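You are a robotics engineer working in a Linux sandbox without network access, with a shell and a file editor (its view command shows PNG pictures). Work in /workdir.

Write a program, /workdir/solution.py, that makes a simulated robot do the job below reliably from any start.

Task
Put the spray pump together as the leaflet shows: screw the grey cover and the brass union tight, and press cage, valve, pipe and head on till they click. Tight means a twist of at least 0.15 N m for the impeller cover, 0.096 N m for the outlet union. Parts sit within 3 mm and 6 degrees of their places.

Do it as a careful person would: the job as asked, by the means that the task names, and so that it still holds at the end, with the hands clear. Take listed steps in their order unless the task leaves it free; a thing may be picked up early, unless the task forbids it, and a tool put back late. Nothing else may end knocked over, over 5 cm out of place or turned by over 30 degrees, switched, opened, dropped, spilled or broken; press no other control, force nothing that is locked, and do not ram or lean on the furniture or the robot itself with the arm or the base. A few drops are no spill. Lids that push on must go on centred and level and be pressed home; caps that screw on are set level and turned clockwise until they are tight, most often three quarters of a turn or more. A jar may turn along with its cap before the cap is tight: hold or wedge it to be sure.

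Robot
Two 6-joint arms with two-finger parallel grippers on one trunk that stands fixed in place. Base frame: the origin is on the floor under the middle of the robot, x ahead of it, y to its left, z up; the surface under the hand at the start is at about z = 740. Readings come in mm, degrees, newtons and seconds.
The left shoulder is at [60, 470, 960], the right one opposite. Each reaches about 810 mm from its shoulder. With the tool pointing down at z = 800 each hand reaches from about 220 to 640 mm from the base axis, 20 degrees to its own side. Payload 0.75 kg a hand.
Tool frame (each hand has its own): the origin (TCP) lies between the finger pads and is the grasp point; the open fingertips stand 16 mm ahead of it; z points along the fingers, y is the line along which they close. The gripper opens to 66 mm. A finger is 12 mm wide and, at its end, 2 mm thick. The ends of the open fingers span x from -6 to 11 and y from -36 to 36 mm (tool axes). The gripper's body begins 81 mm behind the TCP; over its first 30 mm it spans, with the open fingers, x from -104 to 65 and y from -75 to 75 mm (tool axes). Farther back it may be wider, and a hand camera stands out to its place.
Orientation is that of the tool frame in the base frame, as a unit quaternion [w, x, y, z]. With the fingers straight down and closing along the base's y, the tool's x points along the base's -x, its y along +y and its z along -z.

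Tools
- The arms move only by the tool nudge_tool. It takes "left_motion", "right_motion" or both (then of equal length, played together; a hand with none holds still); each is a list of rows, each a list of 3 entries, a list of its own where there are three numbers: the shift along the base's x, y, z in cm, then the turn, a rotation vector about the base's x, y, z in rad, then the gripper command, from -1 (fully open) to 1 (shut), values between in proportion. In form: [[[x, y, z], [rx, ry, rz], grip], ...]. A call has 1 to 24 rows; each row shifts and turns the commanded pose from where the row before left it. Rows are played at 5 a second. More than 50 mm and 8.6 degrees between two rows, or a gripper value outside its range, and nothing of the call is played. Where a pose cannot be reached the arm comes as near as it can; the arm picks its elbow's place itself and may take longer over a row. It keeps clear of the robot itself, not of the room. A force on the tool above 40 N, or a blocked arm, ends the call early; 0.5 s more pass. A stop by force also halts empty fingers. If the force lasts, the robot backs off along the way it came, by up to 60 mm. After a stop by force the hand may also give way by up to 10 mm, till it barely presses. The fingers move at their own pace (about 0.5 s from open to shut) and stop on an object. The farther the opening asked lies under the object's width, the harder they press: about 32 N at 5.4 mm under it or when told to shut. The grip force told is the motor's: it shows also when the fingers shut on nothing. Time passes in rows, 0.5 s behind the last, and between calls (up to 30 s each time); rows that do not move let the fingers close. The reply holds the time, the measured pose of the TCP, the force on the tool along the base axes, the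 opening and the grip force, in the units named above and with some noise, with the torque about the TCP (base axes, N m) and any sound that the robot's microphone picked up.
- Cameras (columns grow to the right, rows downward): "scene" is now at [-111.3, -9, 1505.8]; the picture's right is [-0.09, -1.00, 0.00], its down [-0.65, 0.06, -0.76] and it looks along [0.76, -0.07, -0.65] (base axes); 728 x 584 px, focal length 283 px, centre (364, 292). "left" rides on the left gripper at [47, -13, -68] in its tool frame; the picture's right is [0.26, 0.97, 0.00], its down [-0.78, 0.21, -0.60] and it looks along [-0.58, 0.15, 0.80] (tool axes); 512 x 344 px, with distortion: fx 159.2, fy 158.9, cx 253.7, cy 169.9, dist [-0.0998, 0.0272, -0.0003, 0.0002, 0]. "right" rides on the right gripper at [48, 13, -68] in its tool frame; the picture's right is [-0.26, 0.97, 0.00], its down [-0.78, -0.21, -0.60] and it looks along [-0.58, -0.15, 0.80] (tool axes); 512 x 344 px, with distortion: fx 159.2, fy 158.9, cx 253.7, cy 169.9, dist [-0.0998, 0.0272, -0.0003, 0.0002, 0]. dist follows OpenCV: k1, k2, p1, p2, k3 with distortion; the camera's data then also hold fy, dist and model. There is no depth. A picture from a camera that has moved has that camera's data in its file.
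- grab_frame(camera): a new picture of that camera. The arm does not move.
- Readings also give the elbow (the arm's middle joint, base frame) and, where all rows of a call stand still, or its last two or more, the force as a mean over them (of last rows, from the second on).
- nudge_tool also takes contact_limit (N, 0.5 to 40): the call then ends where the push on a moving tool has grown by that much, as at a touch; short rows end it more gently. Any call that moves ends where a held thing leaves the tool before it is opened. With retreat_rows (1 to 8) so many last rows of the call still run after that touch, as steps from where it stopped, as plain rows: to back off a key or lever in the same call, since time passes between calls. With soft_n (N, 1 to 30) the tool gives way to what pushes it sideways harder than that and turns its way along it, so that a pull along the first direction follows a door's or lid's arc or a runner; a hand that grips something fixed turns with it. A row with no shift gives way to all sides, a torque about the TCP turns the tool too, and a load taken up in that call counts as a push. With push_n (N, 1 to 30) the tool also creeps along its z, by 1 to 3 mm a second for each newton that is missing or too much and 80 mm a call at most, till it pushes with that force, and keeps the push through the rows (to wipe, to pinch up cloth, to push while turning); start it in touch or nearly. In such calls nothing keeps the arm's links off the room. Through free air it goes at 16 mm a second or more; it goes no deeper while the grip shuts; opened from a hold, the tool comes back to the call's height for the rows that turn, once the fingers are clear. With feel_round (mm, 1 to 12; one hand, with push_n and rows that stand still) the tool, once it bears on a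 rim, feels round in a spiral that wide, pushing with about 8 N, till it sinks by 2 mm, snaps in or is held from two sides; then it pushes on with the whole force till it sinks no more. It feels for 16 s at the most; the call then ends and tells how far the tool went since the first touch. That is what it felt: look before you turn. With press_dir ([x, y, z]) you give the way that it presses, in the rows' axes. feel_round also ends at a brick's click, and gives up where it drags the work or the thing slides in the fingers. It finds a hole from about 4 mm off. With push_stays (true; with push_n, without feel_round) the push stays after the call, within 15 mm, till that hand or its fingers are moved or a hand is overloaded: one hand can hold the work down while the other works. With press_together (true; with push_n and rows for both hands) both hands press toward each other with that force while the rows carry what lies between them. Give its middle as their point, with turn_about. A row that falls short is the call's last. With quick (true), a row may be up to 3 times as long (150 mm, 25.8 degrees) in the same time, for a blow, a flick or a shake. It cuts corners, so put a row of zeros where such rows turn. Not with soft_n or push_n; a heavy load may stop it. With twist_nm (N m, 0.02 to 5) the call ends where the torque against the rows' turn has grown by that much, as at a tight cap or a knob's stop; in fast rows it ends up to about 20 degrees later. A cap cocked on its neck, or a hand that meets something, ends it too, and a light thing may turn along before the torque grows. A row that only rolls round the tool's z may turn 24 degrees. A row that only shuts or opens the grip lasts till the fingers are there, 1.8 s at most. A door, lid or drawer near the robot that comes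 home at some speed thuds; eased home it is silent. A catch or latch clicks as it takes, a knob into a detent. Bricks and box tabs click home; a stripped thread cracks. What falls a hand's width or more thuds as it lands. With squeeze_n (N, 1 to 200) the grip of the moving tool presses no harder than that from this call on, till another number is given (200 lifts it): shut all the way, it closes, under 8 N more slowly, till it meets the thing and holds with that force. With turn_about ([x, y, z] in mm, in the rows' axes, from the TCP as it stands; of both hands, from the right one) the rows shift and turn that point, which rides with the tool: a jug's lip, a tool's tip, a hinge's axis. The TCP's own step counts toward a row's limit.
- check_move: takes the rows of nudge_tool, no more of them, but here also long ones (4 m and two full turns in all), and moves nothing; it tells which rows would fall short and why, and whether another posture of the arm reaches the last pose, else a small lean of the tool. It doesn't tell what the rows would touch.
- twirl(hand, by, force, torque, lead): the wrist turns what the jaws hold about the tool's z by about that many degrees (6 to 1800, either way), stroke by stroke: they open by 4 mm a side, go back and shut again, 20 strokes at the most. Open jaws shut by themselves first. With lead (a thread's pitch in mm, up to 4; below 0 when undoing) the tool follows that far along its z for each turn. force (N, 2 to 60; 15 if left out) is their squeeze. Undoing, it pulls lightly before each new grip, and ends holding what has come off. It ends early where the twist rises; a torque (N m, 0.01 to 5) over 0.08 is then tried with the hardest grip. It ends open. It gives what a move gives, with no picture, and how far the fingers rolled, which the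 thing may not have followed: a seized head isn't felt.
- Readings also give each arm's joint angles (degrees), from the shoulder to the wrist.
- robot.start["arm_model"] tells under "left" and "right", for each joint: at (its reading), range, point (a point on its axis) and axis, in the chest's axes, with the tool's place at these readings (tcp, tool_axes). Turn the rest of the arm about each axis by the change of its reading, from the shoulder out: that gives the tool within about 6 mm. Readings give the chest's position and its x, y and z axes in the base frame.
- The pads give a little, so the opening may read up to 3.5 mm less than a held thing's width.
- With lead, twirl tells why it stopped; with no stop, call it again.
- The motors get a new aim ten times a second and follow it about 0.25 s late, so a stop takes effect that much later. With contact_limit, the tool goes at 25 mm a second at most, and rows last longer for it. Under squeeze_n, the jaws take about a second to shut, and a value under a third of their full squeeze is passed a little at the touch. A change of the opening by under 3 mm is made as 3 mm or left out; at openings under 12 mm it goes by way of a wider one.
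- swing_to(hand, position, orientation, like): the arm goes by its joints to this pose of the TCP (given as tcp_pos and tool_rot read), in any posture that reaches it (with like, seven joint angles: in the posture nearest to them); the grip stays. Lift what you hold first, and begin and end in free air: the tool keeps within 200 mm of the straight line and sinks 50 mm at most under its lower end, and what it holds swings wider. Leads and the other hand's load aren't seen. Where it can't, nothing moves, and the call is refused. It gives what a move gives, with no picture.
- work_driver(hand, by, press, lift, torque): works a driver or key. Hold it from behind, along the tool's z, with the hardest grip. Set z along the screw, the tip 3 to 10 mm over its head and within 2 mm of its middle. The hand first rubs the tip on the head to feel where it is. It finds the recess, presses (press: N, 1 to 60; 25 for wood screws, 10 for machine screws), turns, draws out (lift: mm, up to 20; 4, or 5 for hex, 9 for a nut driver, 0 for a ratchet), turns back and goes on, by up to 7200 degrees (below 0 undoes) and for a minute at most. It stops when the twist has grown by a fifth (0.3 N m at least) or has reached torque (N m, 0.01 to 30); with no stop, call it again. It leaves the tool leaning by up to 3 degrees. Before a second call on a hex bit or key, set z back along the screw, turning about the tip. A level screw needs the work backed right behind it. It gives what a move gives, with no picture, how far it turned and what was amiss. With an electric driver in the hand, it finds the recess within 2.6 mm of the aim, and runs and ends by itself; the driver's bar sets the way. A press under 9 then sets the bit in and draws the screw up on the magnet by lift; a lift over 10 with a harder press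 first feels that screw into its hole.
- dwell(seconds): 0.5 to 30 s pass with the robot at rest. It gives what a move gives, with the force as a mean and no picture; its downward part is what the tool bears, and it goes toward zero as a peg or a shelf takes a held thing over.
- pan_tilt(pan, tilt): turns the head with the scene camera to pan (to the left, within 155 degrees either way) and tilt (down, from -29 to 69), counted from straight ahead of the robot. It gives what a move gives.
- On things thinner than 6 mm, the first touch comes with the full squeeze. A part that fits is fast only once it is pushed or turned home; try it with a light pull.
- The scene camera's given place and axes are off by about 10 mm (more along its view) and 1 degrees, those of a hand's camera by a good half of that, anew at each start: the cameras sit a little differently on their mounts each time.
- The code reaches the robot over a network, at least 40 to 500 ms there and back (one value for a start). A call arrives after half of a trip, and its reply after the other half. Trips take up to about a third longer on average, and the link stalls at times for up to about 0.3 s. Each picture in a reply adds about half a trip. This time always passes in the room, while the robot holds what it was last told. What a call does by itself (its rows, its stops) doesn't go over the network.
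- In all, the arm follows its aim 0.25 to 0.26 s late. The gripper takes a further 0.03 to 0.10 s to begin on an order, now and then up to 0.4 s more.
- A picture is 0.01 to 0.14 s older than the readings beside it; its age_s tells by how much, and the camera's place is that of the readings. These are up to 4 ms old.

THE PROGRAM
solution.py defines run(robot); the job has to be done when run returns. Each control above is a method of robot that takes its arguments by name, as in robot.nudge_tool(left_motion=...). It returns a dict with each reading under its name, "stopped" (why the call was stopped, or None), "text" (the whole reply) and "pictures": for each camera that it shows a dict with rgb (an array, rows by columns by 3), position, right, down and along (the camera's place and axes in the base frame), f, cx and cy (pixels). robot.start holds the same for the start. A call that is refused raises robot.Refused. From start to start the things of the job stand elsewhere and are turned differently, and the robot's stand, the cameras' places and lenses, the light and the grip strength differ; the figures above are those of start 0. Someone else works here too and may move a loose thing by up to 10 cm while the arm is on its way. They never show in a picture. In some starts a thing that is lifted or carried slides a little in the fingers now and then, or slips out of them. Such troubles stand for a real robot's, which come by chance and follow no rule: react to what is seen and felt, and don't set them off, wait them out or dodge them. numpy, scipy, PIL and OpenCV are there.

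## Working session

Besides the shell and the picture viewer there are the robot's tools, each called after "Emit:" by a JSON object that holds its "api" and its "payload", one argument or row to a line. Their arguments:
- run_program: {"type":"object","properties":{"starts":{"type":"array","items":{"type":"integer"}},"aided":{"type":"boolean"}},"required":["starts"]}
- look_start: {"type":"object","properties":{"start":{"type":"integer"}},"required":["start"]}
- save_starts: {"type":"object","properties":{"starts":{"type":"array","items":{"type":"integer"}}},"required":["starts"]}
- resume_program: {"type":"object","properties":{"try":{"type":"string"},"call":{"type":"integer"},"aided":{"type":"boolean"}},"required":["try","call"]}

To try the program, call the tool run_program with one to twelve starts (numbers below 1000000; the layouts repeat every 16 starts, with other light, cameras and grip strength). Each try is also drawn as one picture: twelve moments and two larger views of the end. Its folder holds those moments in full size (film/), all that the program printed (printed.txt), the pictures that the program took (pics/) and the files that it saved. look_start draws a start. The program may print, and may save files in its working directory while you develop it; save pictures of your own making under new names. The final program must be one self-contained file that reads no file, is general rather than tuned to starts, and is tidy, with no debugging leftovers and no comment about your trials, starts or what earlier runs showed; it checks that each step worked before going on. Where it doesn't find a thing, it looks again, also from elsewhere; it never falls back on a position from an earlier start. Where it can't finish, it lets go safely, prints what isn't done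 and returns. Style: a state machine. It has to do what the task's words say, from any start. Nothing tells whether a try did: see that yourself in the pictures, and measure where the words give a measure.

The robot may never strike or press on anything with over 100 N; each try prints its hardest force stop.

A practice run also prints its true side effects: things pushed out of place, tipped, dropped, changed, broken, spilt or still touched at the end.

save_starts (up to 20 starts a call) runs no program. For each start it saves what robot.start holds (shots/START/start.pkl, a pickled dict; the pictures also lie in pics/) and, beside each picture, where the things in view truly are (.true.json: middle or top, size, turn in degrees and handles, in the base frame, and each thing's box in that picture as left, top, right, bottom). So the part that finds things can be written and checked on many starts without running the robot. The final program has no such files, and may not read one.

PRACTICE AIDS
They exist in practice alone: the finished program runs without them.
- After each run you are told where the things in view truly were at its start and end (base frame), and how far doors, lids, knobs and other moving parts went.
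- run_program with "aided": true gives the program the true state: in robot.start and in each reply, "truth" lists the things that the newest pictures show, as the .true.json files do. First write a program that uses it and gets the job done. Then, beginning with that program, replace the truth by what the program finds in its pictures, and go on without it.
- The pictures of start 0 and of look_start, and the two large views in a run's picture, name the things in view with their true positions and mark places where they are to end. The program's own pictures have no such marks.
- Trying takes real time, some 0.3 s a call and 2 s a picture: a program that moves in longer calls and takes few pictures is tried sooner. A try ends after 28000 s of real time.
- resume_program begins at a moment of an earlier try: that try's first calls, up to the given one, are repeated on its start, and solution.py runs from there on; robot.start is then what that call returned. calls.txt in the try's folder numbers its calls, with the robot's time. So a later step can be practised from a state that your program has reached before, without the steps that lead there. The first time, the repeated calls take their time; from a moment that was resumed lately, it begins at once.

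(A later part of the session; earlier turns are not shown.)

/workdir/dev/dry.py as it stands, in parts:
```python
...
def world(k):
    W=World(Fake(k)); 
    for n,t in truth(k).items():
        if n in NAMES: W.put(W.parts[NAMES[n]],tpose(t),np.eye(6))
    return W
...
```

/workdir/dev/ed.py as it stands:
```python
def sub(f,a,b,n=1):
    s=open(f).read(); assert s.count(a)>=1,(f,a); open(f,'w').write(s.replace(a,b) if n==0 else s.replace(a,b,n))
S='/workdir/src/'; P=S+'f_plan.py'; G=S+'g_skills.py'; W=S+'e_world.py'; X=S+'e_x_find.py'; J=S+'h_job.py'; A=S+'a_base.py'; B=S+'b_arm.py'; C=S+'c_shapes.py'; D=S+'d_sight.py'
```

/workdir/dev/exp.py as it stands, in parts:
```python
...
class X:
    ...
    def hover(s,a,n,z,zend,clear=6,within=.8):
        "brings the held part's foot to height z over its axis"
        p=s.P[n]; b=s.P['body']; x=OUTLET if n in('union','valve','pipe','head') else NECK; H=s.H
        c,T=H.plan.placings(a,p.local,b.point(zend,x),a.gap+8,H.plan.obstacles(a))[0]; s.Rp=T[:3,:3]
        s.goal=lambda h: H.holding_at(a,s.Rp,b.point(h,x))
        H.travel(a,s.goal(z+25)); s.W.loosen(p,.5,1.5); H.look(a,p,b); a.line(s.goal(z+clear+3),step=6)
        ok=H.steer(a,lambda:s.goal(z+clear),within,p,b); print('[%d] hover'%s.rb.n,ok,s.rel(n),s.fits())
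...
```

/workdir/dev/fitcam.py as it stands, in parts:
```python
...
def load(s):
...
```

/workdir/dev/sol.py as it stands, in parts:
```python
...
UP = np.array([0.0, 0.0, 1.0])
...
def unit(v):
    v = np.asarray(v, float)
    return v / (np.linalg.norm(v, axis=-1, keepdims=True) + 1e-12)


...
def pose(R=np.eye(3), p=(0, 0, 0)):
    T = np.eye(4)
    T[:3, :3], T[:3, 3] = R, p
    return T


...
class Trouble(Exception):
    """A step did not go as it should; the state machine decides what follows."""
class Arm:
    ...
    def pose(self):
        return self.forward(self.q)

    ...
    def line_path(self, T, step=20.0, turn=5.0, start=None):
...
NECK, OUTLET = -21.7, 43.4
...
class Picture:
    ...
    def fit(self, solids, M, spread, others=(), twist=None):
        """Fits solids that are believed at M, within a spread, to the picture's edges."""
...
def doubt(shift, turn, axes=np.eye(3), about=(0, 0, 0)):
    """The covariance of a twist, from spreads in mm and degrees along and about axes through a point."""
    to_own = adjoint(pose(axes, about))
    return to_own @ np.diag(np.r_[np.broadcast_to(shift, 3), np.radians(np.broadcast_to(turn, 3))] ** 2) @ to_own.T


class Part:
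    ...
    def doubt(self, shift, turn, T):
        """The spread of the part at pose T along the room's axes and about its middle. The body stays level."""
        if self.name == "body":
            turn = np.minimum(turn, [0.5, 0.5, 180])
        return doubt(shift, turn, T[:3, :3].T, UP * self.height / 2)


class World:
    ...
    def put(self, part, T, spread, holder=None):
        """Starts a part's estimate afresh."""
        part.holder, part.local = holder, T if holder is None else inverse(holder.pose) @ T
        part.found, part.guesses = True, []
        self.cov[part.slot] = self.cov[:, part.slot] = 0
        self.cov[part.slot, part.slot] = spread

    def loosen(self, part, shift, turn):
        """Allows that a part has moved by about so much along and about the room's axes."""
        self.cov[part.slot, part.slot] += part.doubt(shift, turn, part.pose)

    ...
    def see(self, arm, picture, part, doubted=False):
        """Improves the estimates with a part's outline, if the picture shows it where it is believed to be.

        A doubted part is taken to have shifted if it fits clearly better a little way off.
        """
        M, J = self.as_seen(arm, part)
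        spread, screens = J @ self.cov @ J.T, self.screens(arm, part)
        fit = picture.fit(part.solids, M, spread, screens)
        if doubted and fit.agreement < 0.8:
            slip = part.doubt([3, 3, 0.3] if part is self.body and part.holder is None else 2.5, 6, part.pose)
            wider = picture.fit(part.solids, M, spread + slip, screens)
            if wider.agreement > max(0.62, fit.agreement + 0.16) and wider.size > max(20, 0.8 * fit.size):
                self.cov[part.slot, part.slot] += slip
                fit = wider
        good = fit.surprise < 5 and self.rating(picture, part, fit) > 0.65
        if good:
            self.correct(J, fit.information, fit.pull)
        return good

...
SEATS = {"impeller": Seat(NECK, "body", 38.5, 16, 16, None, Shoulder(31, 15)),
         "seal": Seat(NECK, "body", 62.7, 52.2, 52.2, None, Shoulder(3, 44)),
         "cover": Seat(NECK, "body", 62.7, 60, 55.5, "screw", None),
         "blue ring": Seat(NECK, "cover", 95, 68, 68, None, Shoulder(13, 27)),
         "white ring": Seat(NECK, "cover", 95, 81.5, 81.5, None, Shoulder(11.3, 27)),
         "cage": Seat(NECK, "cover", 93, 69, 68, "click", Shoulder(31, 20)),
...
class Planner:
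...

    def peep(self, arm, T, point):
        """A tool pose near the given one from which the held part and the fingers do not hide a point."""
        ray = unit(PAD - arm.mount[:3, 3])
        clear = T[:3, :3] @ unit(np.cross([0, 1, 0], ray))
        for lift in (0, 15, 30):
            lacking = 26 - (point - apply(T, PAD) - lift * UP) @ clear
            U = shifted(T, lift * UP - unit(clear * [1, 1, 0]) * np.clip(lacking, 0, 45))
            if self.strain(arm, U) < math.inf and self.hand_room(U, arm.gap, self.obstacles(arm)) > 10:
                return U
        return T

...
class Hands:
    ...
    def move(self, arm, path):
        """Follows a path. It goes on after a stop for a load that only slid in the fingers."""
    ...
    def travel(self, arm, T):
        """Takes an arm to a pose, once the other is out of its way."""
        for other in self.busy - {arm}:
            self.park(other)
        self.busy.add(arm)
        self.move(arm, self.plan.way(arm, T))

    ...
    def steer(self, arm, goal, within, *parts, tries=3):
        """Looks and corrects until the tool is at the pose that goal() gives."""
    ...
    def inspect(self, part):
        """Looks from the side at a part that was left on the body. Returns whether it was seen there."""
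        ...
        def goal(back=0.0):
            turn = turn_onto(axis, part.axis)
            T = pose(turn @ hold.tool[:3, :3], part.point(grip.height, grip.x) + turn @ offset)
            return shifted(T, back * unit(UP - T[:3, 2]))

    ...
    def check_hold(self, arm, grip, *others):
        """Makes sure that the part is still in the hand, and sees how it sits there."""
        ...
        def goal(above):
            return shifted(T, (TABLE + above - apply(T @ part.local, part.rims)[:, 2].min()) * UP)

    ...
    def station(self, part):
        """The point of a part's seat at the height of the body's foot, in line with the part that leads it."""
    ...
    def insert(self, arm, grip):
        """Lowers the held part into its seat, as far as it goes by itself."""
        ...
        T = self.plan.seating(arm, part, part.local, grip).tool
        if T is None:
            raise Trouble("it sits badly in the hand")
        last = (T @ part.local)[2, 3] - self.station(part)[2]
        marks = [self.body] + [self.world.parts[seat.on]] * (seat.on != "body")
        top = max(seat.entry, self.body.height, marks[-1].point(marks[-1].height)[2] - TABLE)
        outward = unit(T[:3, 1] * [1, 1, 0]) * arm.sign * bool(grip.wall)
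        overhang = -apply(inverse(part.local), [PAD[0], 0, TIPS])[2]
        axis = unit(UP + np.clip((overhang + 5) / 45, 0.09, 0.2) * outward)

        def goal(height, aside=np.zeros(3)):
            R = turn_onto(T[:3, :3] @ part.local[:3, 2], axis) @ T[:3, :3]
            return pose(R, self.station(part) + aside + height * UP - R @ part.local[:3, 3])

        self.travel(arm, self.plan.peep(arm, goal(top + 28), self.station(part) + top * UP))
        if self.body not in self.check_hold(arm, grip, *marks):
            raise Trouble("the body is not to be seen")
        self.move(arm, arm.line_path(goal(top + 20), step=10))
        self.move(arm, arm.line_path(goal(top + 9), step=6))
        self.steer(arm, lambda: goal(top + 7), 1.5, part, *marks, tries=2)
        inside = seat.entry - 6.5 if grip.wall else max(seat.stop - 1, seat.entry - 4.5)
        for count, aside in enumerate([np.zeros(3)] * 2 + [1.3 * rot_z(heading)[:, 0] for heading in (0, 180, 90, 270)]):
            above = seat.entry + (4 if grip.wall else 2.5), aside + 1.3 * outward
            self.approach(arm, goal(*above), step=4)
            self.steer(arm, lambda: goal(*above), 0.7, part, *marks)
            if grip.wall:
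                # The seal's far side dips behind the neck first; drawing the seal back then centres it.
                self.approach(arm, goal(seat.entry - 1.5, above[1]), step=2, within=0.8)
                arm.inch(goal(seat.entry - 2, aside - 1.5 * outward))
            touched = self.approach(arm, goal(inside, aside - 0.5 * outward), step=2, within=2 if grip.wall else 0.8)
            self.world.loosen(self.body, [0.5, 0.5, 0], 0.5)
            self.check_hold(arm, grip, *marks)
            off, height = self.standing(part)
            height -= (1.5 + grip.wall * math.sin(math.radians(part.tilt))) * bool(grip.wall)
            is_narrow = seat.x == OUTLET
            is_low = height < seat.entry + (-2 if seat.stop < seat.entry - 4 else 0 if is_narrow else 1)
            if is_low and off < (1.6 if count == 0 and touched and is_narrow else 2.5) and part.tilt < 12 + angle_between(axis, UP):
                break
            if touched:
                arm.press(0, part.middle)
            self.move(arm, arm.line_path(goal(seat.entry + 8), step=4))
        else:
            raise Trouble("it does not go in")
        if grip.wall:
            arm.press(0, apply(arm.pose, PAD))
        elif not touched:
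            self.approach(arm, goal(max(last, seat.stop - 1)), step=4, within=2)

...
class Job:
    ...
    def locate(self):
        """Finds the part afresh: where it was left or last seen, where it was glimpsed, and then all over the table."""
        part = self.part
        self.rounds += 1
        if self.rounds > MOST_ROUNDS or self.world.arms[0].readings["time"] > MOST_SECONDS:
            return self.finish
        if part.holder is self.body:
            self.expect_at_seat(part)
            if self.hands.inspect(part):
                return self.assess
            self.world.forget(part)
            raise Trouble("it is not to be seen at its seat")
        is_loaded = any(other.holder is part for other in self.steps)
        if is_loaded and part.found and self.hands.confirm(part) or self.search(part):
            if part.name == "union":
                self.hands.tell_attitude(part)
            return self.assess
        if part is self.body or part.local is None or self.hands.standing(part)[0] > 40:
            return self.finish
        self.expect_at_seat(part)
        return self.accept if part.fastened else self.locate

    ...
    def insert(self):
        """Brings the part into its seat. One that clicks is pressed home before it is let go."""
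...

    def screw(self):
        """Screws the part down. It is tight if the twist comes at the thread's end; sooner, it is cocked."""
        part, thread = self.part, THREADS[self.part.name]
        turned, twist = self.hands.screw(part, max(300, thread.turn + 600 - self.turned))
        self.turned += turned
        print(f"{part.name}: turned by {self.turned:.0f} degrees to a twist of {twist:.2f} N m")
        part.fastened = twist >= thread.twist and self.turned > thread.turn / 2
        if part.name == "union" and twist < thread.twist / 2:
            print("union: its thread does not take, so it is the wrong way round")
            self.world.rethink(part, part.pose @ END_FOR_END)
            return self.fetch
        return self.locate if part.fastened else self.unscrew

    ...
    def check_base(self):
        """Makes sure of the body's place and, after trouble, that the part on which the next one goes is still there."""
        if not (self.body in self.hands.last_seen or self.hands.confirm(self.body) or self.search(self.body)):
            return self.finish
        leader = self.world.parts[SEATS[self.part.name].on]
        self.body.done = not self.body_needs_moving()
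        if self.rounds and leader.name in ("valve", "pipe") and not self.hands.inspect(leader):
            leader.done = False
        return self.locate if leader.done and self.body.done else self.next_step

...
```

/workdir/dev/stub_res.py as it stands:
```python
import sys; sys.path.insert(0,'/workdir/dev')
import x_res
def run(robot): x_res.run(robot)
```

```bash
cd /workdir && cat src/b_arm.py; ls runs | tail -30; df -h . | tail -1; nproc; free -g
```

```text
# ------------------------------------------------------------------ arms

UPPER_ARM, FOREARM, HAND, ELBOW_CRANK = 305.9, 300.0, 199.7, 11.31
JOINT_LOW = np.array([-170, -60, 20, -165, 8, -170.0])
JOINT_HIGH = np.array([170, 70.5, 165, 165, 122, 170.0])
JOINT_STOPS = np.array([175, 69.9, 178, 175, 126, 175.0])
JOINT_STIFFNESS = np.array([2.6, 5.0, 2.8, 1.0, 0.9, 1.0])
JOINT_SLACK = np.array([0.25, 0.6, 0.4, 0.15, 0.12, 0.2])
WORKING_POSTURE = np.array([0, 25, 85, 0, 70, 0.0])
FULL_GAP, TIPS, REACH = 66.0, 16.6, 775.0
CAMERA_PLACE = np.array([47.5, 12.7, -67.8])
CAMERA_AXES = np.array([[-0.256, 0.9667, 0.0], [-0.7754, -0.205, -0.5972], [-0.5773, -0.153, 0.802]]).T


class Trouble(Exception):
    """A step did not go as it should; the state machine decides what follows."""


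class Arm:
    """One arm. Its joints read a little wrong (offset) and trail their aim by friction (slack)."""

    def __init__(self, robot, side, readings):
        self.robot, self.side, self.readings = robot, side, readings
        self.sign = 1 if side == "right" else -1
        self.shoulder = np.array(robot.start["arm_model"][side]["point"][1]) + robot.start["chest position"]
        mirror = np.diag([1, self.sign, 1])
        axes = Rotation.from_matrix(mirror @ CAMERA_AXES @ np.diag([self.sign, 1, 1])).as_matrix()
        self.mount, self.offset = pose(axes, mirror @ CAMERA_PLACE), np.zeros(6)
        self.way, self.clicked = np.ones(6), False
        self.update(readings)
        self.told_mount = pose(axes, apply(inverse(self.pose), robot.start["pictures"][side]["position"]))
        self.command, self.droop = self.q_read, np.zeros(6)
        self.opening = FULL_GAP

    # kinematics

    def chain(self, q):
        """The elbow's place, the forearm's frame at the wrist and the tool's pose."""
        base = rot_z(q[0])
        elbow = self.shoulder + (base @ rot_y(q[1] + ELBOW_CRANK))[:, 2] * UPPER_ARM
        fore = base @ rot_y(q[1] + q[2])
        wrist = elbow + fore[:, 2] * FOREARM
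        R = fore @ rot_z(q[3]) @ rot_y(q[4]) @ rot_z(q[5])
        return elbow, pose(fore, wrist), pose(R, wrist + R[:, 2] * HAND)

    def forward(self, q):
        return self.chain(q)[2]

    def solve(self, T):
        """The joint angles for a tool pose, or None beyond the arm's length."""
        w = T[:3, 3] - T[:3, 2] * HAND - self.shoulder
        d = norm(w)
        if not 60 < d < UPPER_ARM + FOREARM - 0.01:
            return None
        bend = math.degrees(math.acos((d * d - UPPER_ARM ** 2 - FOREARM ** 2) / (2 * UPPER_ARM * FOREARM)))
        rise = math.degrees(math.acos(w[2] / d) - math.acos((d * d + UPPER_ARM ** 2 - FOREARM ** 2) / (2 * d * UPPER_ARM)))
        M = (rot_z(heading_of(w)) @ rot_y(rise + bend)).T @ T[:3, :3]
        return np.array([heading_of(w), rise - ELBOW_CRANK, bend + ELBOW_CRANK, heading_of(M[:, 2]),
                         angle_between(M[:, 2], UP), heading_of([-M[2, 0], M[2, 1]])])

    def joints_for(self, T, margin=0.0):
        """The joint angles for a tool pose if they lie within the joints' ranges, else None."""
        q = self.solve(T)
        if q is not None and (JOINT_LOW + margin <= q - self.offset).all() and (q - self.offset <= JOINT_HIGH - margin).all():
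            return q
        return None

    def jacobian(self, q):
        """Tool shift (m) and turn (rad) for each radian of each joint, in the base frame."""
        T = self.forward(q)
        columns = []
        for step in np.eye(6) * 0.01:
            U = self.forward(q + step)
            columns.append(np.r_[(U[:3, 3] - T[:3, 3]) / 1000, to_rotvec(U[:3, :3] @ T[:3, :3].T)])
        return np.array(columns).T / math.radians(0.01)

    def bearing(self, p):
        return heading_of(np.asarray(p)[:2] - self.shoulder[:2])

    # readings

    def read(self, name):
        return self.readings[f"{self.side}_{name}"]

    def listen(self, reply):
        self.clicked |= re.search(r"heard:.*(snap|click)", reply["text"]) is not None

    def update(self, reply):
        self.readings.update(reply)
        self.listen(reply)
        w, x, y, z = self.read("tool_rot")
        self.q_read = np.delete(self.read("joint angles"), 2) * [self.sign, 1, 1, self.sign, 1, self.sign]
        self.note(pose(Rotation.from_quat([x, y, z, w]).as_matrix(), self.read("tcp_pos")))

    def note(self, T):
        """A tool pose that was read tells the joints more finely than their own readings do."""
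        q = self.solve(T)
        if q is not None and np.abs(q - self.q_read).max() < 5:
            self.q_read = q

    @property
    def q(self):
        return self.q_read + self.offset

    @property
    def pose(self):
        return self.forward(self.q)

    @property
    def camera(self):
        return self.pose @ self.mount

    @property
    def lead(self):
        return self.command - self.droop - self.q_read

    @lead.setter
    def lead(self, lead):
        self.droop = self.command - self.q_read - lead

    @property
    def gap(self):
        return self.read("finger_gap")

    @property
    def push(self):
        return self.read("wrist_force")[2]

    # motion

    def play(self, aims, **options):
        """Sends joint aims as rows and returns why they were stopped, if they were."""
        commands, grip = [self.command], 1 - 2 * self.opening / FULL_GAP
        for aim in aims:
            goal = np.minimum(aim - self.offset + self.droop, JOINT_STOPS)
            only_rolls = np.abs(goal - commands[-1])[:5].max() < 1e-6
            commands += self.joint_path(goal, commands[-1], step=48, turn=23 if only_rolls else 8.3)
        for first in range(0, len(commands) - 1, 24):
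            batch = commands[first:first + 25]
            poses = [self.forward(q) for q in batch]
            rows = [[((b[:3, 3] - a[:3, 3]) / 10).tolist(), to_rotvec(b[:3, :3] @ a[:3, :3].T).tolist(), grip]
                    for a, b in zip(poses, poses[1:])]
            reply = self.robot.nudge_tool(**{f"{self.side}_motion": rows}, **options)
            self.update(reply)
            self.command = batch[-1]
            if reply["stopped"] or "out of reach" in reply["text"]:
                self.relax()
                return reply["stopped"] or "out of reach"
        return None

    def relax(self):
        """Makes the measured pose the commanded one, so that the command is known again."""
        self.command, self.droop = self.q_read, np.zeros(6)
        T = self.forward(self.command)
        x, y, z, w = Rotation.from_matrix(T[:3, :3]).as_quat()
        self.update(self.robot.swing_to(hand=self.side, position=T[:3, 3].tolist(), orientation=[w, x, y, z],
                                      like=self.read("joint angles")))

    def follow(self, path, rest=1, **options):
        """Goes through joint angles in free air, each aimed ahead by the slack that friction leaves."""
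        if np.abs(self.lead).max() > 3:
            self.relax()
        reached, lead = self.q, self.lead
        way, travel, aims = np.zeros(6), np.zeros(6), []
        for q in path:
            step = np.where(np.abs(q - reached) > 0.15, q - reached, 0)
            travel = np.where(step * way < 0, 0, travel) + np.abs(step)
            way = np.where(step != 0, np.sign(step), way)
            reached = reached + step
            lead = np.where(step != 0, way * JOINT_SLACK, lead)
            aims.append(q + lead)
        stopped = self.play(aims + aims[-1:] * rest, **options)
        self.way = np.where(way == 0, self.way, way)
        if not stopped:
            self.lead = np.where(travel > 1, way * JOINT_SLACK, np.clip(self.lead, -JOINT_SLACK - 0.3, JOINT_SLACK + 0.3))
        return stopped

    def inch(self, T, upright=0.6):
        """A short move. The big joints stick and slip, so they rest where a slight tilt of the tool will do."""
        if np.abs(self.lead).max() > 4:
            self.relax()
        start, here, lead = self.q, self.pose, self.lead
        weights = np.array([3, 3, upright, 1.5, 1.5, 1.5])
        A = self.jacobian(start) * (weights * np.repeat([math.radians(1000), 1], 3))[:, None]
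        b = np.r_[T[:3, 3] - here[:3, 3], np.degrees(to_rotvec(T[:3, :3] @ here[:3, :3].T))] * weights
        choices = []
        for big in ([], [0], [1], [2], [0, 1], [0, 2], [1, 2], [0, 1, 2]):
            change, used = np.zeros(6), big + [3, 4, 5]
            change[used] = np.linalg.solve(A[:, used].T @ A[:, used] + 0.2 * np.eye(len(used)), A[:, used].T @ b)
            turned = change * self.way < 0
            cost = norm(A @ change - b) ** 2 + sum((1, 1, 2)[j] + (1, 8, 4)[j] * turned[j] for j in big)
            choices.append((cost, change, turned))
        _, change, turned = min(choices, key=lambda choice: choice[0])
        self.way = np.where(turned, -self.way, self.way)
        backlash = np.minimum(np.abs(change[3:]), 0.2)
        lead = np.where(turned, np.r_[self.way[:3] * JOINT_SLACK[:3] * 0.7, lead[3:] + self.way[3:] * backlash], lead)
        rows = max(1, math.ceil(norm(T[:3, 3] - here[:3, 3]) / 2))
        return self.play([start + lead + 0.85 * change * min(1, (k + 1) / rows) for k in range(rows + 1)])

    def line_path(self, T, step=20.0, turn=5.0, start=None):
        start = self.pose if start is None else start
        shift, spin = T[:3, 3] - start[:3, 3], to_rotvec(T[:3, :3] @ start[:3, :3].T)
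        n = max(1, math.ceil(norm(shift) / step), math.ceil(math.degrees(norm(spin)) / turn))
        path = [self.joints_for(pose(from_rotvec(spin * t) @ start[:3, :3], start[:3, 3] + shift * t), margin=-4)
                for t in np.arange(1, n + 1) / n]
        if any(q is None for q in path):
            raise Trouble("a pose is out of reach")
        return path

    def joint_path(self, q, start=None, step=30.0, turn=6.0):
        start = self.q if start is None else start
        probes = [self.forward(start + (q - start) * t) for t in np.linspace(0, 1, 9)]
        moves = np.array([to_twist(inverse(a) @ b) for a, b in zip(probes, probes[1:])])
        rows = max(np.linalg.norm(moves[:, :3], axis=1).max() / step, np.degrees(np.linalg.norm(moves[:, 3:], axis=1).max()) / turn)
        n = max(1, math.ceil(8 * rows))
        return [start + (q - start) * t for t in np.arange(1, n + 1) / n]

    def open_to(self, opening, rows=2, **options):
        self.opening = min(max(opening, 0.0), FULL_GAP)
        return self.play([self.q + self.lead] * rows, **options)

    def roll(self, by, step=22.0, rest=1, **options):
        rows = max(1, math.ceil(abs(by) / step))
        return self.play([self.q + self.lead + [0, 0, 0, 0, 0, by * min(1, (k + 1) / rows)] for k in range(rows + rest)], **options)

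    def ease(self):
        """Takes the push off the joints without moving them."""
        return self.play([self.q + self.lead / 2, self.q, self.q])

    def press(self, force, at, rows=2):
        """Moves the joints' aims until their torques have a point that rides with the tool bear down with this force."""
        wanted = np.r_[force * UP, np.cross(at - self.pose[:3, 3], force * UP) / 1000]
        missing = self.jacobian(self.q).T @ (np.r_[self.read("wrist_force"), self.read("moment")] - wanted)
        change = missing / JOINT_STIFFNESS * [1, 1, 1, 1, 1, 0]
        self.way = np.where(np.abs(change) > 0.2, np.sign(change), self.way)
        return self.play([self.q + self.lead + change * min(1, (k + 1) / rows) for k in range(rows + 2)])
069_start132
069_start133
069_start134
069_start135
069_start136
069_start137
069_start138
069_start139
070_start121
071_start128
071_start131
071_start133
071_start136
071_start137
071_start140
071_start141
071_start142
071_start143
071_start144
071_start145
071_start146
072_start145
073_start145
074_start145
075_start145
076_start145
077_start137
078_start137
079_start133
080_start140
/dev/vda        252G  8.1G   74G  10% /
2
               total        used        free      shared  buff/cache   available
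Mem:               3           0           3           0           0           3
Swap:              0           0           0
```

```bash
cd /workdir && cat > dev/surp.py <<'E'
import sys,glob,pickle; sys.path.insert(0,'/workdir/dev')
import numpy as np
rows={}
for f in sorted(glob.glob('/workdir/runs/071*/log.pkl')):
    L=pickle.load(open(f,'rb'))
    for e in L:
        for n,(P,a,s,su,r) in e['fits'].items():
            if r>0.65 and su<5: rows.setdefault(n,[]).append((s,su,a))
for n,r in rows.items():
    r=np.array(r); rej=r[:,1]>r[:,0]/14
    print(n,len(r),'size pct',np.percentile(r[:,0],[5,25,50,75]).round(),'surp pct',np.percentile(r[:,1],[50,75,90,97]).round(1),'rej14 %.2f'%rej.mean(),'rej10 %.2f'%(r[:,1]>r[:,0]/10).mean())
    for lo,hi in((12,20),(20,30),(30,45),(45,70),(70,999)):
        m=(r[:,0]>=lo)&(r[:,0]<hi)
        if m.sum()>3: print('     ',lo,hi,m.sum(),np.percentile(r[m,1],[50,75,90]).round(1))
E
python3 dev/surp.py; grep -n "head" runs/079_start133/log.txt | head -60
```

```text
head 535 size pct [18. 37. 52. 63.] surp pct [0.8 1.2 1.6 2.3] rej14 0.02 rej10 0.00
      12 20 39 [0.7 0.9 1.2]
      20 30 37 [0.8 1.1 1.6]
      30 45 157 [0.5 0.8 1.2]
      45 70 225 [0.9 1.3 1.8]
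      70 999 77 [1.  1.3 1.9]
body 1621 size pct [ 56. 115. 138. 169.] surp pct [0.8 1.1 1.6 2.3] rej14 0.00 rej10 0.00
      12 20 15 [0.7 1.1 1.7]
      20 30 29 [0.5 0.9 1.5]
      30 45 25 [0.7 0.9 1.1]
      45 70 37 [0.7 1.  1.4]
      70 999 1515 [0.8 1.1 1.6]
valve 549 size pct [33. 47. 51. 71.] surp pct [0.7 1.1 1.5 2.1] rej14 0.01 rej10 0.00
      12 20 12 [0.8 1.2 1.4]
      20 30 12 [0.6 0.7 1. ]
      30 45 63 [0.7 0.9 1.4]
      45 70 321 [0.5 0.9 1.4]
      70 999 141 [0.9 1.4 1.8]
pipe 577 size pct [23. 48. 64. 88.] surp pct [0.7 1.1 1.5 2.1] rej14 0.01 rej10 0.00
      12 20 18 [0.5 0.7 1.5]
      20 30 39 [0.7 1.1 1.4]
      30 45 73 [0.6 1.  1.3]
      45 70 200 [0.5 0.8 1.2]
      70 999 247 [0.9 1.2 1.6]
blue ring 506 size pct [18. 34. 59. 72.] surp pct [0.7 1.1 1.6 2.4] rej14 0.01 rej10 0.00
      12 20 45 [0.4 0.6 0.9]
      20 30 68 [0.5 0.7 1.2]
      30 45 65 [0.4 0.6 1.3]
      45 70 173 [0.8 1.2 1.6]
      70 999 155 [0.9 1.3 1.9]
seal 950 size pct [13. 17. 22. 56.] surp pct [0.4 0.8 1.2 1.7] rej14 0.00 rej10 0.00
      12 20 383 [0.2 0.4 0.6]
      20 30 241 [0.3 0.6 0.9]
      30 45 53 [0.8 1.  1.3]
      45 70 137 [0.6 1.2 1.7]
      70 999 136 [1.  1.4 1.7]
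cage 951 size pct [20. 43. 58. 73.] surp pct [0.6 0.9 1.3 1.7] rej14 0.01 rej10 0.00
      12 20 49 [0.4 0.6 1.1]
      20 30 47 [0.5 0.7 1. ]
      30 45 163 [0.5 0.7 1. ]
      45 70 375 [0.6 0.9 1.3]
      70 999 317 [0.8 1.1 1.5]
impeller 333 size pct [19. 24. 46. 74.] surp pct [0.5 0.8 1.2 1.6] rej14 0.01 rej10 0.00
      12 20 34 [0.5 0.8 0.9]
      20 30 100 [0.4 0.6 0.9]
      30 45 25 [0.4 0.8 1.5]
      45 70 79 [0.5 0.7 1.1]
      70 999 95 [0.7 1.1 1.6]
union 836 size pct [24. 27. 45. 57.] surp pct [0.6 0.9 1.4 1.9] rej14 0.00 rej10 0.00
      12 20 11 [0.8 1.2 1.8]
      20 30 281 [0.3 0.4 0.6]
      30 45 126 [0.6 0.9 1.3]
      45 70 418 [0.8 1.2 1.7]
cover 1205 size pct [22. 34. 38. 76.] surp pct [0.4 0.7 1.1 1.7] rej14 0.00 rej10 0.00
      12 20 38 [0.3 0.4 0.6]
      20 30 142 [0.3 0.4 0.6]
      30 45 484 [0.3 0.4 0.6]
      45 70 218 [0.5 0.7 1. ]
      70 999 323 [0.9 1.2 1.6]
white ring 489 size pct [20. 61. 74. 82.] surp pct [0.6 0.9 1.4 2. ] rej14 0.01 rej10 0.00
      12 20 26 [0.4 0.7 1.2]
      20 30 25 [0.6 0.8 1. ]
      30 45 28 [0.8 1.1 1.3]
      45 70 134 [0.6 1.1 1.4]
      70 999 276 [0.6 0.9 1.4]
24:[1157] CHECK_BASE head t=2361 cpu=10
25:[1157] LOCATE head t=2361 cpu=10
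26:[1162]   adopt head est[ 574. -337.  759.]/62/119 true[ 574. -334.  763.]/64/-179
27:[1162] ASSESS head est[ 574. -337.  759.]/62/119 true[ 574. -334.  763.]/64/-179
28:[1162] FETCH head t=2376 cpu=11
30:[1176]   took gap 36.6 F 3.3 pad[ 0.4  0.1 25.3] axis[ 20.  -0. -53.] head 0.91/34/1.3
31:[1178]   held gap 36.6 F -2.4 est[ 570. -338.  797.]/62/119 true[ 571. -337.  799.]/64/-178 pad[ 0.9  0.2 25.9] axis[ 20.   0. -53.] head 1.00/35/0.8
32:[1178] INSERT head t=2403 cpu=12
33:[1181]   held gap 36.6 F -2.3 est[-17.5   4.7 194.6]/0 true[-18.5   5.2 196. ]/1 pad[ 0.9 -0.1 25.8] axis[ 20.   1. -53.] head 0.64/36/0.5 body 0.76/93/0.6 pipe 0.85/27/3.2
35:[1213]   held gap 36.6 F 5.3 est[ -4.7   2.5 163.9]/1 true[ -5.5   3.2 166. ]/1 pad[ 0.8 -0.1 25.5] axis[ 20.   1. -53.] head 0.86/36/0.1 body 0.74/65/0.6 pipe 0.00/0/0.0
43:[1222] LOCATE head t=2479 cpu=15
44:[1224]   unseen head head 0.27/67/1.6
45:[1226]   unseen head head 0.12/65/1.0
46:[1229]   unseen head head 0.11/64/0.6
48:[1229] RECOVER head est[ -4.5   0.9 163.1]/1 true[51.5 74.2 -1. ]/64
49:[1229] CHECK_BASE head t=2503 cpu=20
50:[1239] LOCATE head t=2539 cpu=23
51:[1247]   adopt head est[368.  34. 754.]/55/-19 true[370.  32. 754.]/64/159
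52:[1247] ASSESS head est[368.  34. 754.]/55/-19 true[370.  32. 754.]/64/159
53:[1247] FETCH head t=2568 cpu=27
55:[1266]   jump head 4.3/4 est[372.  33. 753.]/52/-15 true[371.  34. 754.]/64/159 head 0.84/31/1.6
56:[1266]   took gap 36.6 F 1.0 pad[ 0.7  2.2 21.5] axis[ 35.  -4. -45.] head 0.84/31/1.6
57:[1268]   held gap 36.6 F -2.9 est[373.  36. 787.]/50/-13 true[373.  37. 788.]/64/159 pad[ 1.4  2.  21.8] axis[ 34.  -5. -45.] head 0.82/33/1.2
58:[1268] SET_DOWN head t=2617 cpu=38
59:[1271]   held gap 36.6 F 1.6 est[ 395. -205.  805.]/3/-126 true[ 396. -203.  807.]/15/33 pad[ 1.1  1.4 22.5] axis[ 35.  -5. -45.] head 0.80/33/1.1
60:[1278] LOCATE head t=2643 cpu=41
61:[1282]   adopt head est[ 393. -206.  755.]/0/148 true[ 393. -206.  755.]/0/31
62:[1282] ASSESS head est[ 393. -206.  755.]/0/148 true[ 393. -206.  755.]/0/31
63:[1282] FETCH head t=2649 cpu=43
65:[1301]   took gap 35.9 F 2.8 pad[ 0.  -0.1 24.8] axis[  5.  -1. -57.] head 0.88/37/1.1
66:[1303]   held gap 35.9 F -2.1 est[ 394. -206.  795.]/1/-141 true[ 394. -206.  796.]/0/31 pad[-0.5 -0.8 25. ] axis[  2.  -1. -57.] head 0.92/38/1.5
67:[1303] INSERT head t=2682 cpu=44
68:[1305]   held gap 35.9 F 1.1 est[ -4.6   2.9 196.8]/1 true[ -5.5   2.2 199. ]/1 pad[-0.7 -1.  25.3] axis[  2.  -1. -57.] head 0.81/38/0.4 body 0.84/127/1.2 pipe 0.38/92/0.6
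70:[1342]   held gap 35.9 F 5.0 est[ -3.5  -2.4 164.2]/1 true[ -4.5  -2.8 166. ]/2 pad[-0.8 -1.1 25.8] axis[  2.  -1. -57.] head 0.87/37/0.1 body 0.73/125/0.5 pipe 0.57/48/1.8
80:[1354] LOCATE head t=2765 cpu=49
81:[1356]   unseen head head 0.32/71/1.7
82:[1358]   unseen head head 0.16/68/1.9
83:[1361]   unseen head head 0.11/62/0.4
85:[1361] RECOVER head est[ -5.   -1.9 163. ]/1 true[-137.5  110.2   -1. ]/64
86:[1361] CHECK_BASE head t=2786 cpu=53
87:[1371] LOCATE head t=2821 cpu=56
88:[1384]   adopt head est[183.  65. 758.]/59/-27 true[181.  68. 754.]/64/-97
89:[1402]   adopt head est[180.  70. 757.]/62/-40 true[181.  68. 754.]/64/-97
90:[1409]   adopt head est[186.  68. 759.]/61/-35 true[181.  68. 754.]/64/-97
91:[1414]   adopt head est[179.  70. 754.]/62/-39 true[181.  68. 754.]/64/-97
92:[1414] ASSESS head est[179.  70. 754.]/62/-39 true[181.  68. 754.]/64/-97
93:[1414] FETCH head t=2949 cpu=72
94:[1414] DEAD_END head t=2949 cpu=75
96:[1414] RECOVER head est[179.  70. 754.]/62/-39 true[181.  68. 754.]/64/-97
97:[1415] CHECK_BASE head t=2956 cpu=75
104:[1428] CHECK_BASE head t=2994 cpu=80
105:[1428] LOCATE head t=2994 cpu=80
106:[1433]   adopt head est[179.  69. 755.]/66/-38 true[181.  68. 754.]/64/-97
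107:[1447]   adopt head est[182.  76. 758.]/61/-36 true[181.  68. 754.]/64/-97
108:[1454]   adopt head est[189.  69. 760.]/61/-40 true[181.  68. 754.]/64/-97
109:[1459]   adopt head est[179.  69. 755.]/62/-37 true[181.  68. 754.]/64/-97
110:[1459] ASSESS head est[179.  69. 755.]/62/-37 true[181.  68. 754.]/64/-97
111:[1459] FETCH head t=3082 cpu=90
112:[1459] DEAD_END head t=3082 cpu=92
114:[1459] RECOVER head est[179.  69. 755.]/62/-37 true[181.  68. 754.]/64/-97
```

```bash
cd /workdir && cp -r src src_080 && cat > /tmp/e1.py <<'E'
import sys; sys.path.insert(0,'/workdir/dev')
from ed import *
sub(W,'''        A doubted part is taken to have shifted if it fits clearly better a little way off.
''','''        A doubted part is taken to have shifted if it fits clearly better a little way off. Of any other part, a
        short piece of outline is trusted only close to where it was expected.
''')
sub(W,'''        good = fit.surprise < 5 and self.rating''','''        good = fit.surprise < (5 if doubted else min(5, fit.size / 14)) and self.rating''')
sub(P,'''    def peep(self, arm, T, point):''','''    def peep(self, arm, T, point, clearance):''')
sub(P,'''lacking = 26 - (point''','''lacking = clearance - (point''')
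sub(G,'''        self.travel(arm, self.plan.peep(arm, goal(top + 28), self.station(part) + top * UP))
        if self.body not in self.check_hold(arm, grip, *marks):
            raise Trouble("the body is not to be seen")
        self.move(arm, arm.line_path(goal(top + 20), step=10))
        self.move(arm, arm.line_path(goal(top + 9), step=6))
        self.steer(arm, lambda: goal(top + 7), 1.5, part, *marks, tries=2)
        inside = seat.entry - 6.5 if grip.wall else max(seat.stop - 1, seat.entry - 4.5)
''','''        def hover():
            clearance = max(26, grip.width * is_narrow)
            self.travel(arm, self.plan.peep(arm, goal(top + 28), self.station(part) + top * UP, clearance))
            if self.body not in self.check_hold(arm, grip, *marks):
                raise Trouble("the body is not to be seen")
            self.move(arm, arm.line_path(goal(top + 20), step=10))
            self.move(arm, arm.line_path(goal(top + 9), step=6))
            self.steer(arm, lambda: goal(top + 7), 1.5, part, *marks, tries=2)

        hover()
''')
sub(G,'''        axis = unit(UP + np.clip((overhang + 5) / 45, 0.09, 0.2) * outward)
''','''        axis = unit(UP + np.clip((overhang + 5) / 45, 0.09, 0.2) * outward)
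        inside = seat.entry - 6.5 if grip.wall else max(seat.stop - 1, seat.entry - 4.5)
        is_narrow = seat.x == OUTLET
''')
sub(G,'''            is_narrow = seat.x == OUTLET
            is_low = height < seat.entry + (-2 if seat.stop < seat.entry - 4 else 0 if is_narrow else 1)
''','''            is_low = height < seat.entry + (-2 if seat.stop < seat.entry - 4 else 0 if is_narrow else 1)
            is_low &= part.name != "head" or count > 1 or height < seat.stop + 0.6
''')
sub(G,'''            self.move(arm, arm.line_path(goal(seat.entry + 8), step=4))
        else:
''','''            self.move(arm, arm.line_path(goal(seat.entry + 8), step=4))
            if count == 0 and seat.on in ("valve", "pipe"):
                self.world.loosen(marks[-1], [1.5, 1.5, 0.3], 2)
                hover()
        else:
''')
sub(J,'''        part = self.part
        part.done = True
        if part is not self.body:
            seat = SEATS[part.name]
            spread = doubt([0.5, 0.5, 0.7], 1.0 if seat.fixing == "click" else 0.4)
            self.world.put(part, self.body.pose @ pose(p=[seat.x, 0, seat.home]), spread, self.body)
        return self.next_step
''','''        part = self.part
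        part.done = True
        if part is not self.body:
            self.expect_at_home(part, 1.0 if SEATS[part.name].fixing == "click" else 0.4)
        return self.next_step
''')
sub(J,'''    def screw(self):
''','''    def expect_at_home(self, part, lean):
        seat = SEATS[part.name]
        self.world.put(part, self.body.pose @ pose(p=[seat.x, 0, seat.home]), doubt([0.5, 0.5, 0.7], lean), self.body)

    def screw(self):
''')
sub(J,'''        if self.rounds and leader.name in ("valve", "pipe") and not self.hands.inspect(leader):
            leader.done = False
''','''        if self.rounds and leader.name in ("valve", "pipe"):
            self.expect_at_home(leader, 2.5)
            leader.done = self.hands.inspect(leader)
''')
E
python3 /tmp/e1.py && python3 dev/build.py && sed -n '/def insert(self, arm, grip)/,/def bear_down/p' dev/sol.py; cat dev/build.py; grep -n "head" runs/071_start133/log.txt | head -5; ls runs/071_start133 | grep ck_
```

```text
    def insert(self, arm, grip):
        """Lowers the held part into its seat, as far as it goes by itself."""
        part = self.world.held(arm)
        seat = SEATS[part.name]
        T = self.plan.seating(arm, part, part.local, grip).tool
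        if T is None:
            raise Trouble("it sits badly in the hand")
        last = (T @ part.local)[2, 3] - self.station(part)[2]
        marks = [self.body] + [self.world.parts[seat.on]] * (seat.on != "body")
        top = max(seat.entry, self.body.height, marks[-1].point(marks[-1].height)[2] - TABLE)
        outward = unit(T[:3, 1] * [1, 1, 0]) * arm.sign * bool(grip.wall)
        overhang = -apply(inverse(part.local), [PAD[0], 0, TIPS])[2]
        axis = unit(UP + np.clip((overhang + 5) / 45, 0.09, 0.2) * outward)
        inside = seat.entry - 6.5 if grip.wall else max(seat.stop - 1, seat.entry - 4.5)
        is_narrow = seat.x == OUTLET

        def goal(height, aside=np.zeros(3)):
            R = turn_onto(T[:3, :3] @ part.local[:3, 2], axis) @ T[:3, :3]
            return pose(R, self.station(part) + aside + height * UP - R @ part.local[:3, 3])

        def hover():
            clearance = max(26, grip.width * is_narrow)
            self.travel(arm, self.plan.peep(arm, goal(top + 28), self.station(part) + top * UP, clearance))
            if self.body not in self.check_hold(arm, grip, *marks):
                raise Trouble("the body is not to be seen")
            self.move(arm, arm.line_path(goal(top + 20), step=10))
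            self.move(arm, arm.line_path(goal(top + 9), step=6))
            self.steer(arm, lambda: goal(top + 7), 1.5, part, *marks, tries=2)

        hover()
        for count, aside in enumerate([np.zeros(3)] * 2 + [1.3 * rot_z(heading)[:, 0] for heading in (0, 180, 90, 270)]):
            above = seat.entry + (4 if grip.wall else 2.5), aside + 1.3 * outward
            self.approach(arm, goal(*above), step=4)
            self.steer(arm, lambda: goal(*above), 0.7, part, *marks)
            if grip.wall:
                # The seal's far side dips behind the neck first; drawing the seal back then centres it.
                self.approach(arm, goal(seat.entry - 1.5, above[1]), step=2, within=0.8)
                arm.inch(goal(seat.entry - 2, aside - 1.5 * outward))
            touched = self.approach(arm, goal(inside, aside - 0.5 * outward), step=2, within=2 if grip.wall else 0.8)
            self.world.loosen(self.body, [0.5, 0.5, 0], 0.5)
            self.check_hold(arm, grip, *marks)
            off, height = self.standing(part)
            height -= (1.5 + grip.wall * math.sin(math.radians(part.tilt))) * bool(grip.wall)
            is_low = height < seat.entry + (-2 if seat.stop < seat.entry - 4 else 0 if is_narrow else 1)
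            is_low &= part.name != "head" or count > 1 or height < seat.stop + 0.6
            if is_low and off < (1.6 if count == 0 and touched and is_narrow else 2.5) and part.tilt < 12 + angle_between(axis, UP):
                break
            if touched:
                arm.press(0, part.middle)
            self.move(arm, arm.line_path(goal(seat.entry + 8), step=4))
            if count == 0 and seat.on in ("valve", "pipe"):
                self.world.loosen(marks[-1], [1.5, 1.5, 0.3], 2)
                hover()
        else:
            raise Trouble("it does not go in")
        if grip.wall:
            arm.press(0, apply(arm.pose, PAD))
        elif not touched:
            self.approach(arm, goal(max(last, seat.stop - 1)), step=4, within=2)

    def bear_down(self, arm, force, point):
import glob,sys
s=''.join(open(f).read() for f in sorted(glob.glob('/workdir/src/*.py')))
open('/workdir/dev/sol.py','w').write(s.rstrip()+'\n')
if len(sys.argv)>1: open('/workdir/solution.py','w').write(s.rstrip()+'\n')
3:[16]   adopt head est[ 580. -317.  765.]/3/55 true[ 572. -318.  764.]/0/-174
64:[268]   adopt head est[ 569. -317.  761.]/3/127 true[ 572. -318.  764.]/0/-174
282:[1156] CHECK_BASE head t=2360 cpu=254
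283:[1156] LOCATE head t=2360 cpu=254
284:[1176]   adopt head est[ 734. -181.  771.]/52/178 true[ 419. -372.  755.]/180/-149
ck_1080.pkl
ck_1156.pkl
ck_1335.pkl
ck_1339.pkl
ck_1497.pkl
ck_176.pkl
ck_237.pkl
ck_31.pkl
ck_422.pkl
ck_553.pkl
ck_614.pkl
ck_691.pkl
ck_71.pkl
ck_971.pkl
```

```bash
cd /workdir && cp dev/stub_res.py solution.py && echo "071_start133 1080 head" > dev/res.txt
```

```text
(no output)
```

Emit:
{"api": "resume_program", "payload": {
  "try": "071_start133",
  "call": 1080,
  "aided": true
}}

```text
start 133: the program ran to its end; ended at 2503 s after 155 calls; force stops 0; side effects: none; picture: runs/081_start133/film.png
truly, at the start (base frame, mm): pump body middle [601.0, -80.0, 771.0], turned -21.0 degrees; impeller middle [546.0, 102.0, 774.0], turned -60.0 degrees; seal ring middle [517.0, 186.0, 763.0], turned -90.0 degrees; coarse filter ring middle [592.0, 169.0, 756.0], turned -82.0 degrees; fine filter ring middle [475.0, 100.0, 755.0], turned -81.0 degrees; impeller cover middle [517.0, 269.0, 769.0], turned -90.0 degrees; filter cage middle [614.0, 287.0, 765.0], turned 110.0 degrees; outlet union middle [642.0, -219.0, 753.0], turned -144.0 degrees; check valve middle [564.0, -266.0, 760.0], turned -54.0 degrees; riser pipe middle [592.0, -220.0, 783.0], turned -87.0 degrees; spray head middle [572.0, -318.0, 764.0], turned -84.0 degrees; filter board middle [559.0, 186.0, 752.0], turned -90.0 degrees; riser board middle [556.0, -260.0, 750.0], turned -87.0 degrees
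truly, at the end (base frame, mm): pump body middle [313.0, 0.0, 771.0], turned -85.0 degrees; seal ring middle [312.0, 21.0, 794.0], turned -136.0 degrees; impeller cover middle [311.0, 21.0, 815.0], turned -127.0 degrees; filter cage middle [311.0, 21.0, 824.0], turned 61.0 degrees; outlet union middle [317.0, -43.0, 804.0], turned 8.0 degrees; check valve middle [317.0, -43.0, 830.0], turned 67.0 degrees; riser pipe middle [318.0, -43.0, 872.0], turned -100.0 degrees; spray head middle [318.0, -43.0, 909.0], turned -129.0 degrees; riser board middle [553.0, -273.0, 750.0], turned -85.0 degrees; filter board middle [560.0, 184.0, 752.0], turned -90.0 degrees
The pump is put together.
```

```bash
cd /workdir && tail -32 runs/081_start133/log.txt; echo "071_start133 1156 head" > dev/res.txt
```

```text
[1137]     press 6 [0.6 0.5 6.2] [315.3 -43.2 894.2]
[1138]     press 10 [0.1 1.5 7.2] [314.4 -44.2 893.5]
[1139]     press 14 [-0.4  0.4 15.9] [314.1 -44.6 893.2]
[1140]     press 18 [ 1.1  1.  16.1] [314.1 -44.7 893. ]
[1141]     ! nudge_tool  heard: snap
[1141]     press 22 [ 0.8  1.8 18.5] [313.8 -45.1 892.1]
[1144] LOCATE pipe t=2338 cpu=7
[1148] ASSESS pipe est[ 0.9  1.2 96.4]/0 true[ 1.   1.3 98. ]/1
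[1148] ACCEPT pipe t=2346 cpu=8
[1148] CHECK_BASE head t=2346 cpu=8
[1148] LOCATE head t=2346 cpu=8
[1153]   adopt head est[ 573. -337.  757.]/60/118 true[ 574. -334.  763.]/64/-178
[1153] ASSESS head est[ 573. -337.  757.]/60/118 true[ 574. -334.  763.]/64/-178
[1153] FETCH head t=2361 cpu=9
[1153]   hold right slant 20 cost 5 direct 25.5
[1162]   jump head 3.9/4 est[ 573. -334.  761.]/61/123 true[ 574. -334.  763.]/64/-178 head 0.72/70/1.6
[1186]   took gap 36.6 F 1.2 pad[ 2.5 -1.  25.1] axis[-20.  -1. -53.] head 0.72/51/0.9
[1188]   held gap 36.6 F -2.2 est[ 571. -334.  799.]/61/122 true[ 572. -334.  799.]/64/-178 pad[ 2.3 -1.1 25.3] axis[-20.  -1. -53.] head 0.56/52/0.4
[1188] INSERT head t=2420 cpu=11
[1190]   held gap 36.6 F -0.3 est[ -3.7   1.1 192.3]/2 true[ -2.    2.3 192. ]/3 pad[ 1.5 -0.3 26. ] axis[-21.  -3. -53.] head 0.82/51/1.5 body 0.79/136/1.4 pipe 0.77/90/0.7
[1219]   touch F [-0.4  0.3  4.2] short by [0.5 0.1 1. ]
[1220]   held gap 36.6 F 4.2 est[  0.9   0.6 162.6]/0 true[  2.    1.3 163. ]/2 pad[ 0.9 -0.1 26.6] axis[-21.  -3. -53.] head 0.80/51/0.2 body 0.79/141/0.6 pipe 0.66/69/0.3
[1221]     press 6 [-0.3  0.   5.1] [315.8 -42.1 941.4]
[1222]     press 10 [2.3 1.  9.7] [314.5 -43.3 938.2]
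[1223]     press 14 [ 0.7  0.2 13.5] [314.4 -43.  937.4]
[1224]     press 18 [ 1.3  2.1 16.8] [314.8 -43.1 936.6]
[1225]     ! nudge_tool  heard: snap
[1225]     press 22 [ 1.3  3.7 18.5] [314.3 -43.6 933.2]
[1228] LOCATE head t=2485 cpu=16
[1232] ASSESS head est[  0.5  -1.3 156.2]/2 true[  1.2   0.2 154. ]/1
[1232] ACCEPT head t=2493 cpu=17
[1232] FINISH body t=2493 cpu=17
```

Emit:
{"api": "resume_program", "payload": {
  "try": "071_start133",
  "call": 1156,
  "aided": true
}}

```text
start 133: the program ran to its end; ended at 3046 s after 340 calls; force stops 0; side effects: none; picture: runs/082_start133/film.png
truly, at the start (base frame, mm): pump body middle [601.0, -80.0, 771.0], turned -21.0 degrees; impeller middle [546.0, 102.0, 774.0], turned -60.0 degrees; seal ring middle [517.0, 186.0, 763.0], turned -90.0 degrees; coarse filter ring middle [592.0, 169.0, 756.0], turned -82.0 degrees; fine filter ring middle [475.0, 100.0, 755.0], turned -81.0 degrees; impeller cover middle [517.0, 269.0, 769.0], turned -90.0 degrees; filter cage middle [614.0, 287.0, 765.0], turned 110.0 degrees; outlet union middle [642.0, -219.0, 753.0], turned -144.0 degrees; check valve middle [564.0, -266.0, 760.0], turned -54.0 degrees; riser pipe middle [592.0, -220.0, 783.0], turned -87.0 degrees; spray head middle [572.0, -318.0, 764.0], turned -84.0 degrees; filter board middle [559.0, 186.0, 752.0], turned -90.0 degrees; riser board middle [556.0, -260.0, 750.0], turned -87.0 degrees
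truly, at the end (base frame, mm): pump body middle [314.0, -1.0, 771.0], turned -85.0 degrees; seal ring middle [312.0, 21.0, 794.0], turned -136.0 degrees; impeller cover middle [311.0, 21.0, 815.0], turned -127.0 degrees; filter cage middle [311.0, 21.0, 824.0], turned 61.0 degrees; outlet union middle [318.0, -43.0, 804.0], turned 8.0 degrees; check valve middle [318.0, -43.0, 829.0], turned 67.0 degrees; riser pipe middle [318.0, -43.0, 871.0], turned -99.0 degrees; spray head middle [318.0, -42.0, 909.0], turned 148.0 degrees; riser board middle [566.0, -274.0, 750.0], turned -78.0 degrees; filter board middle [560.0, 184.0, 752.0], turned -90.0 degrees
The pump is put together.
```

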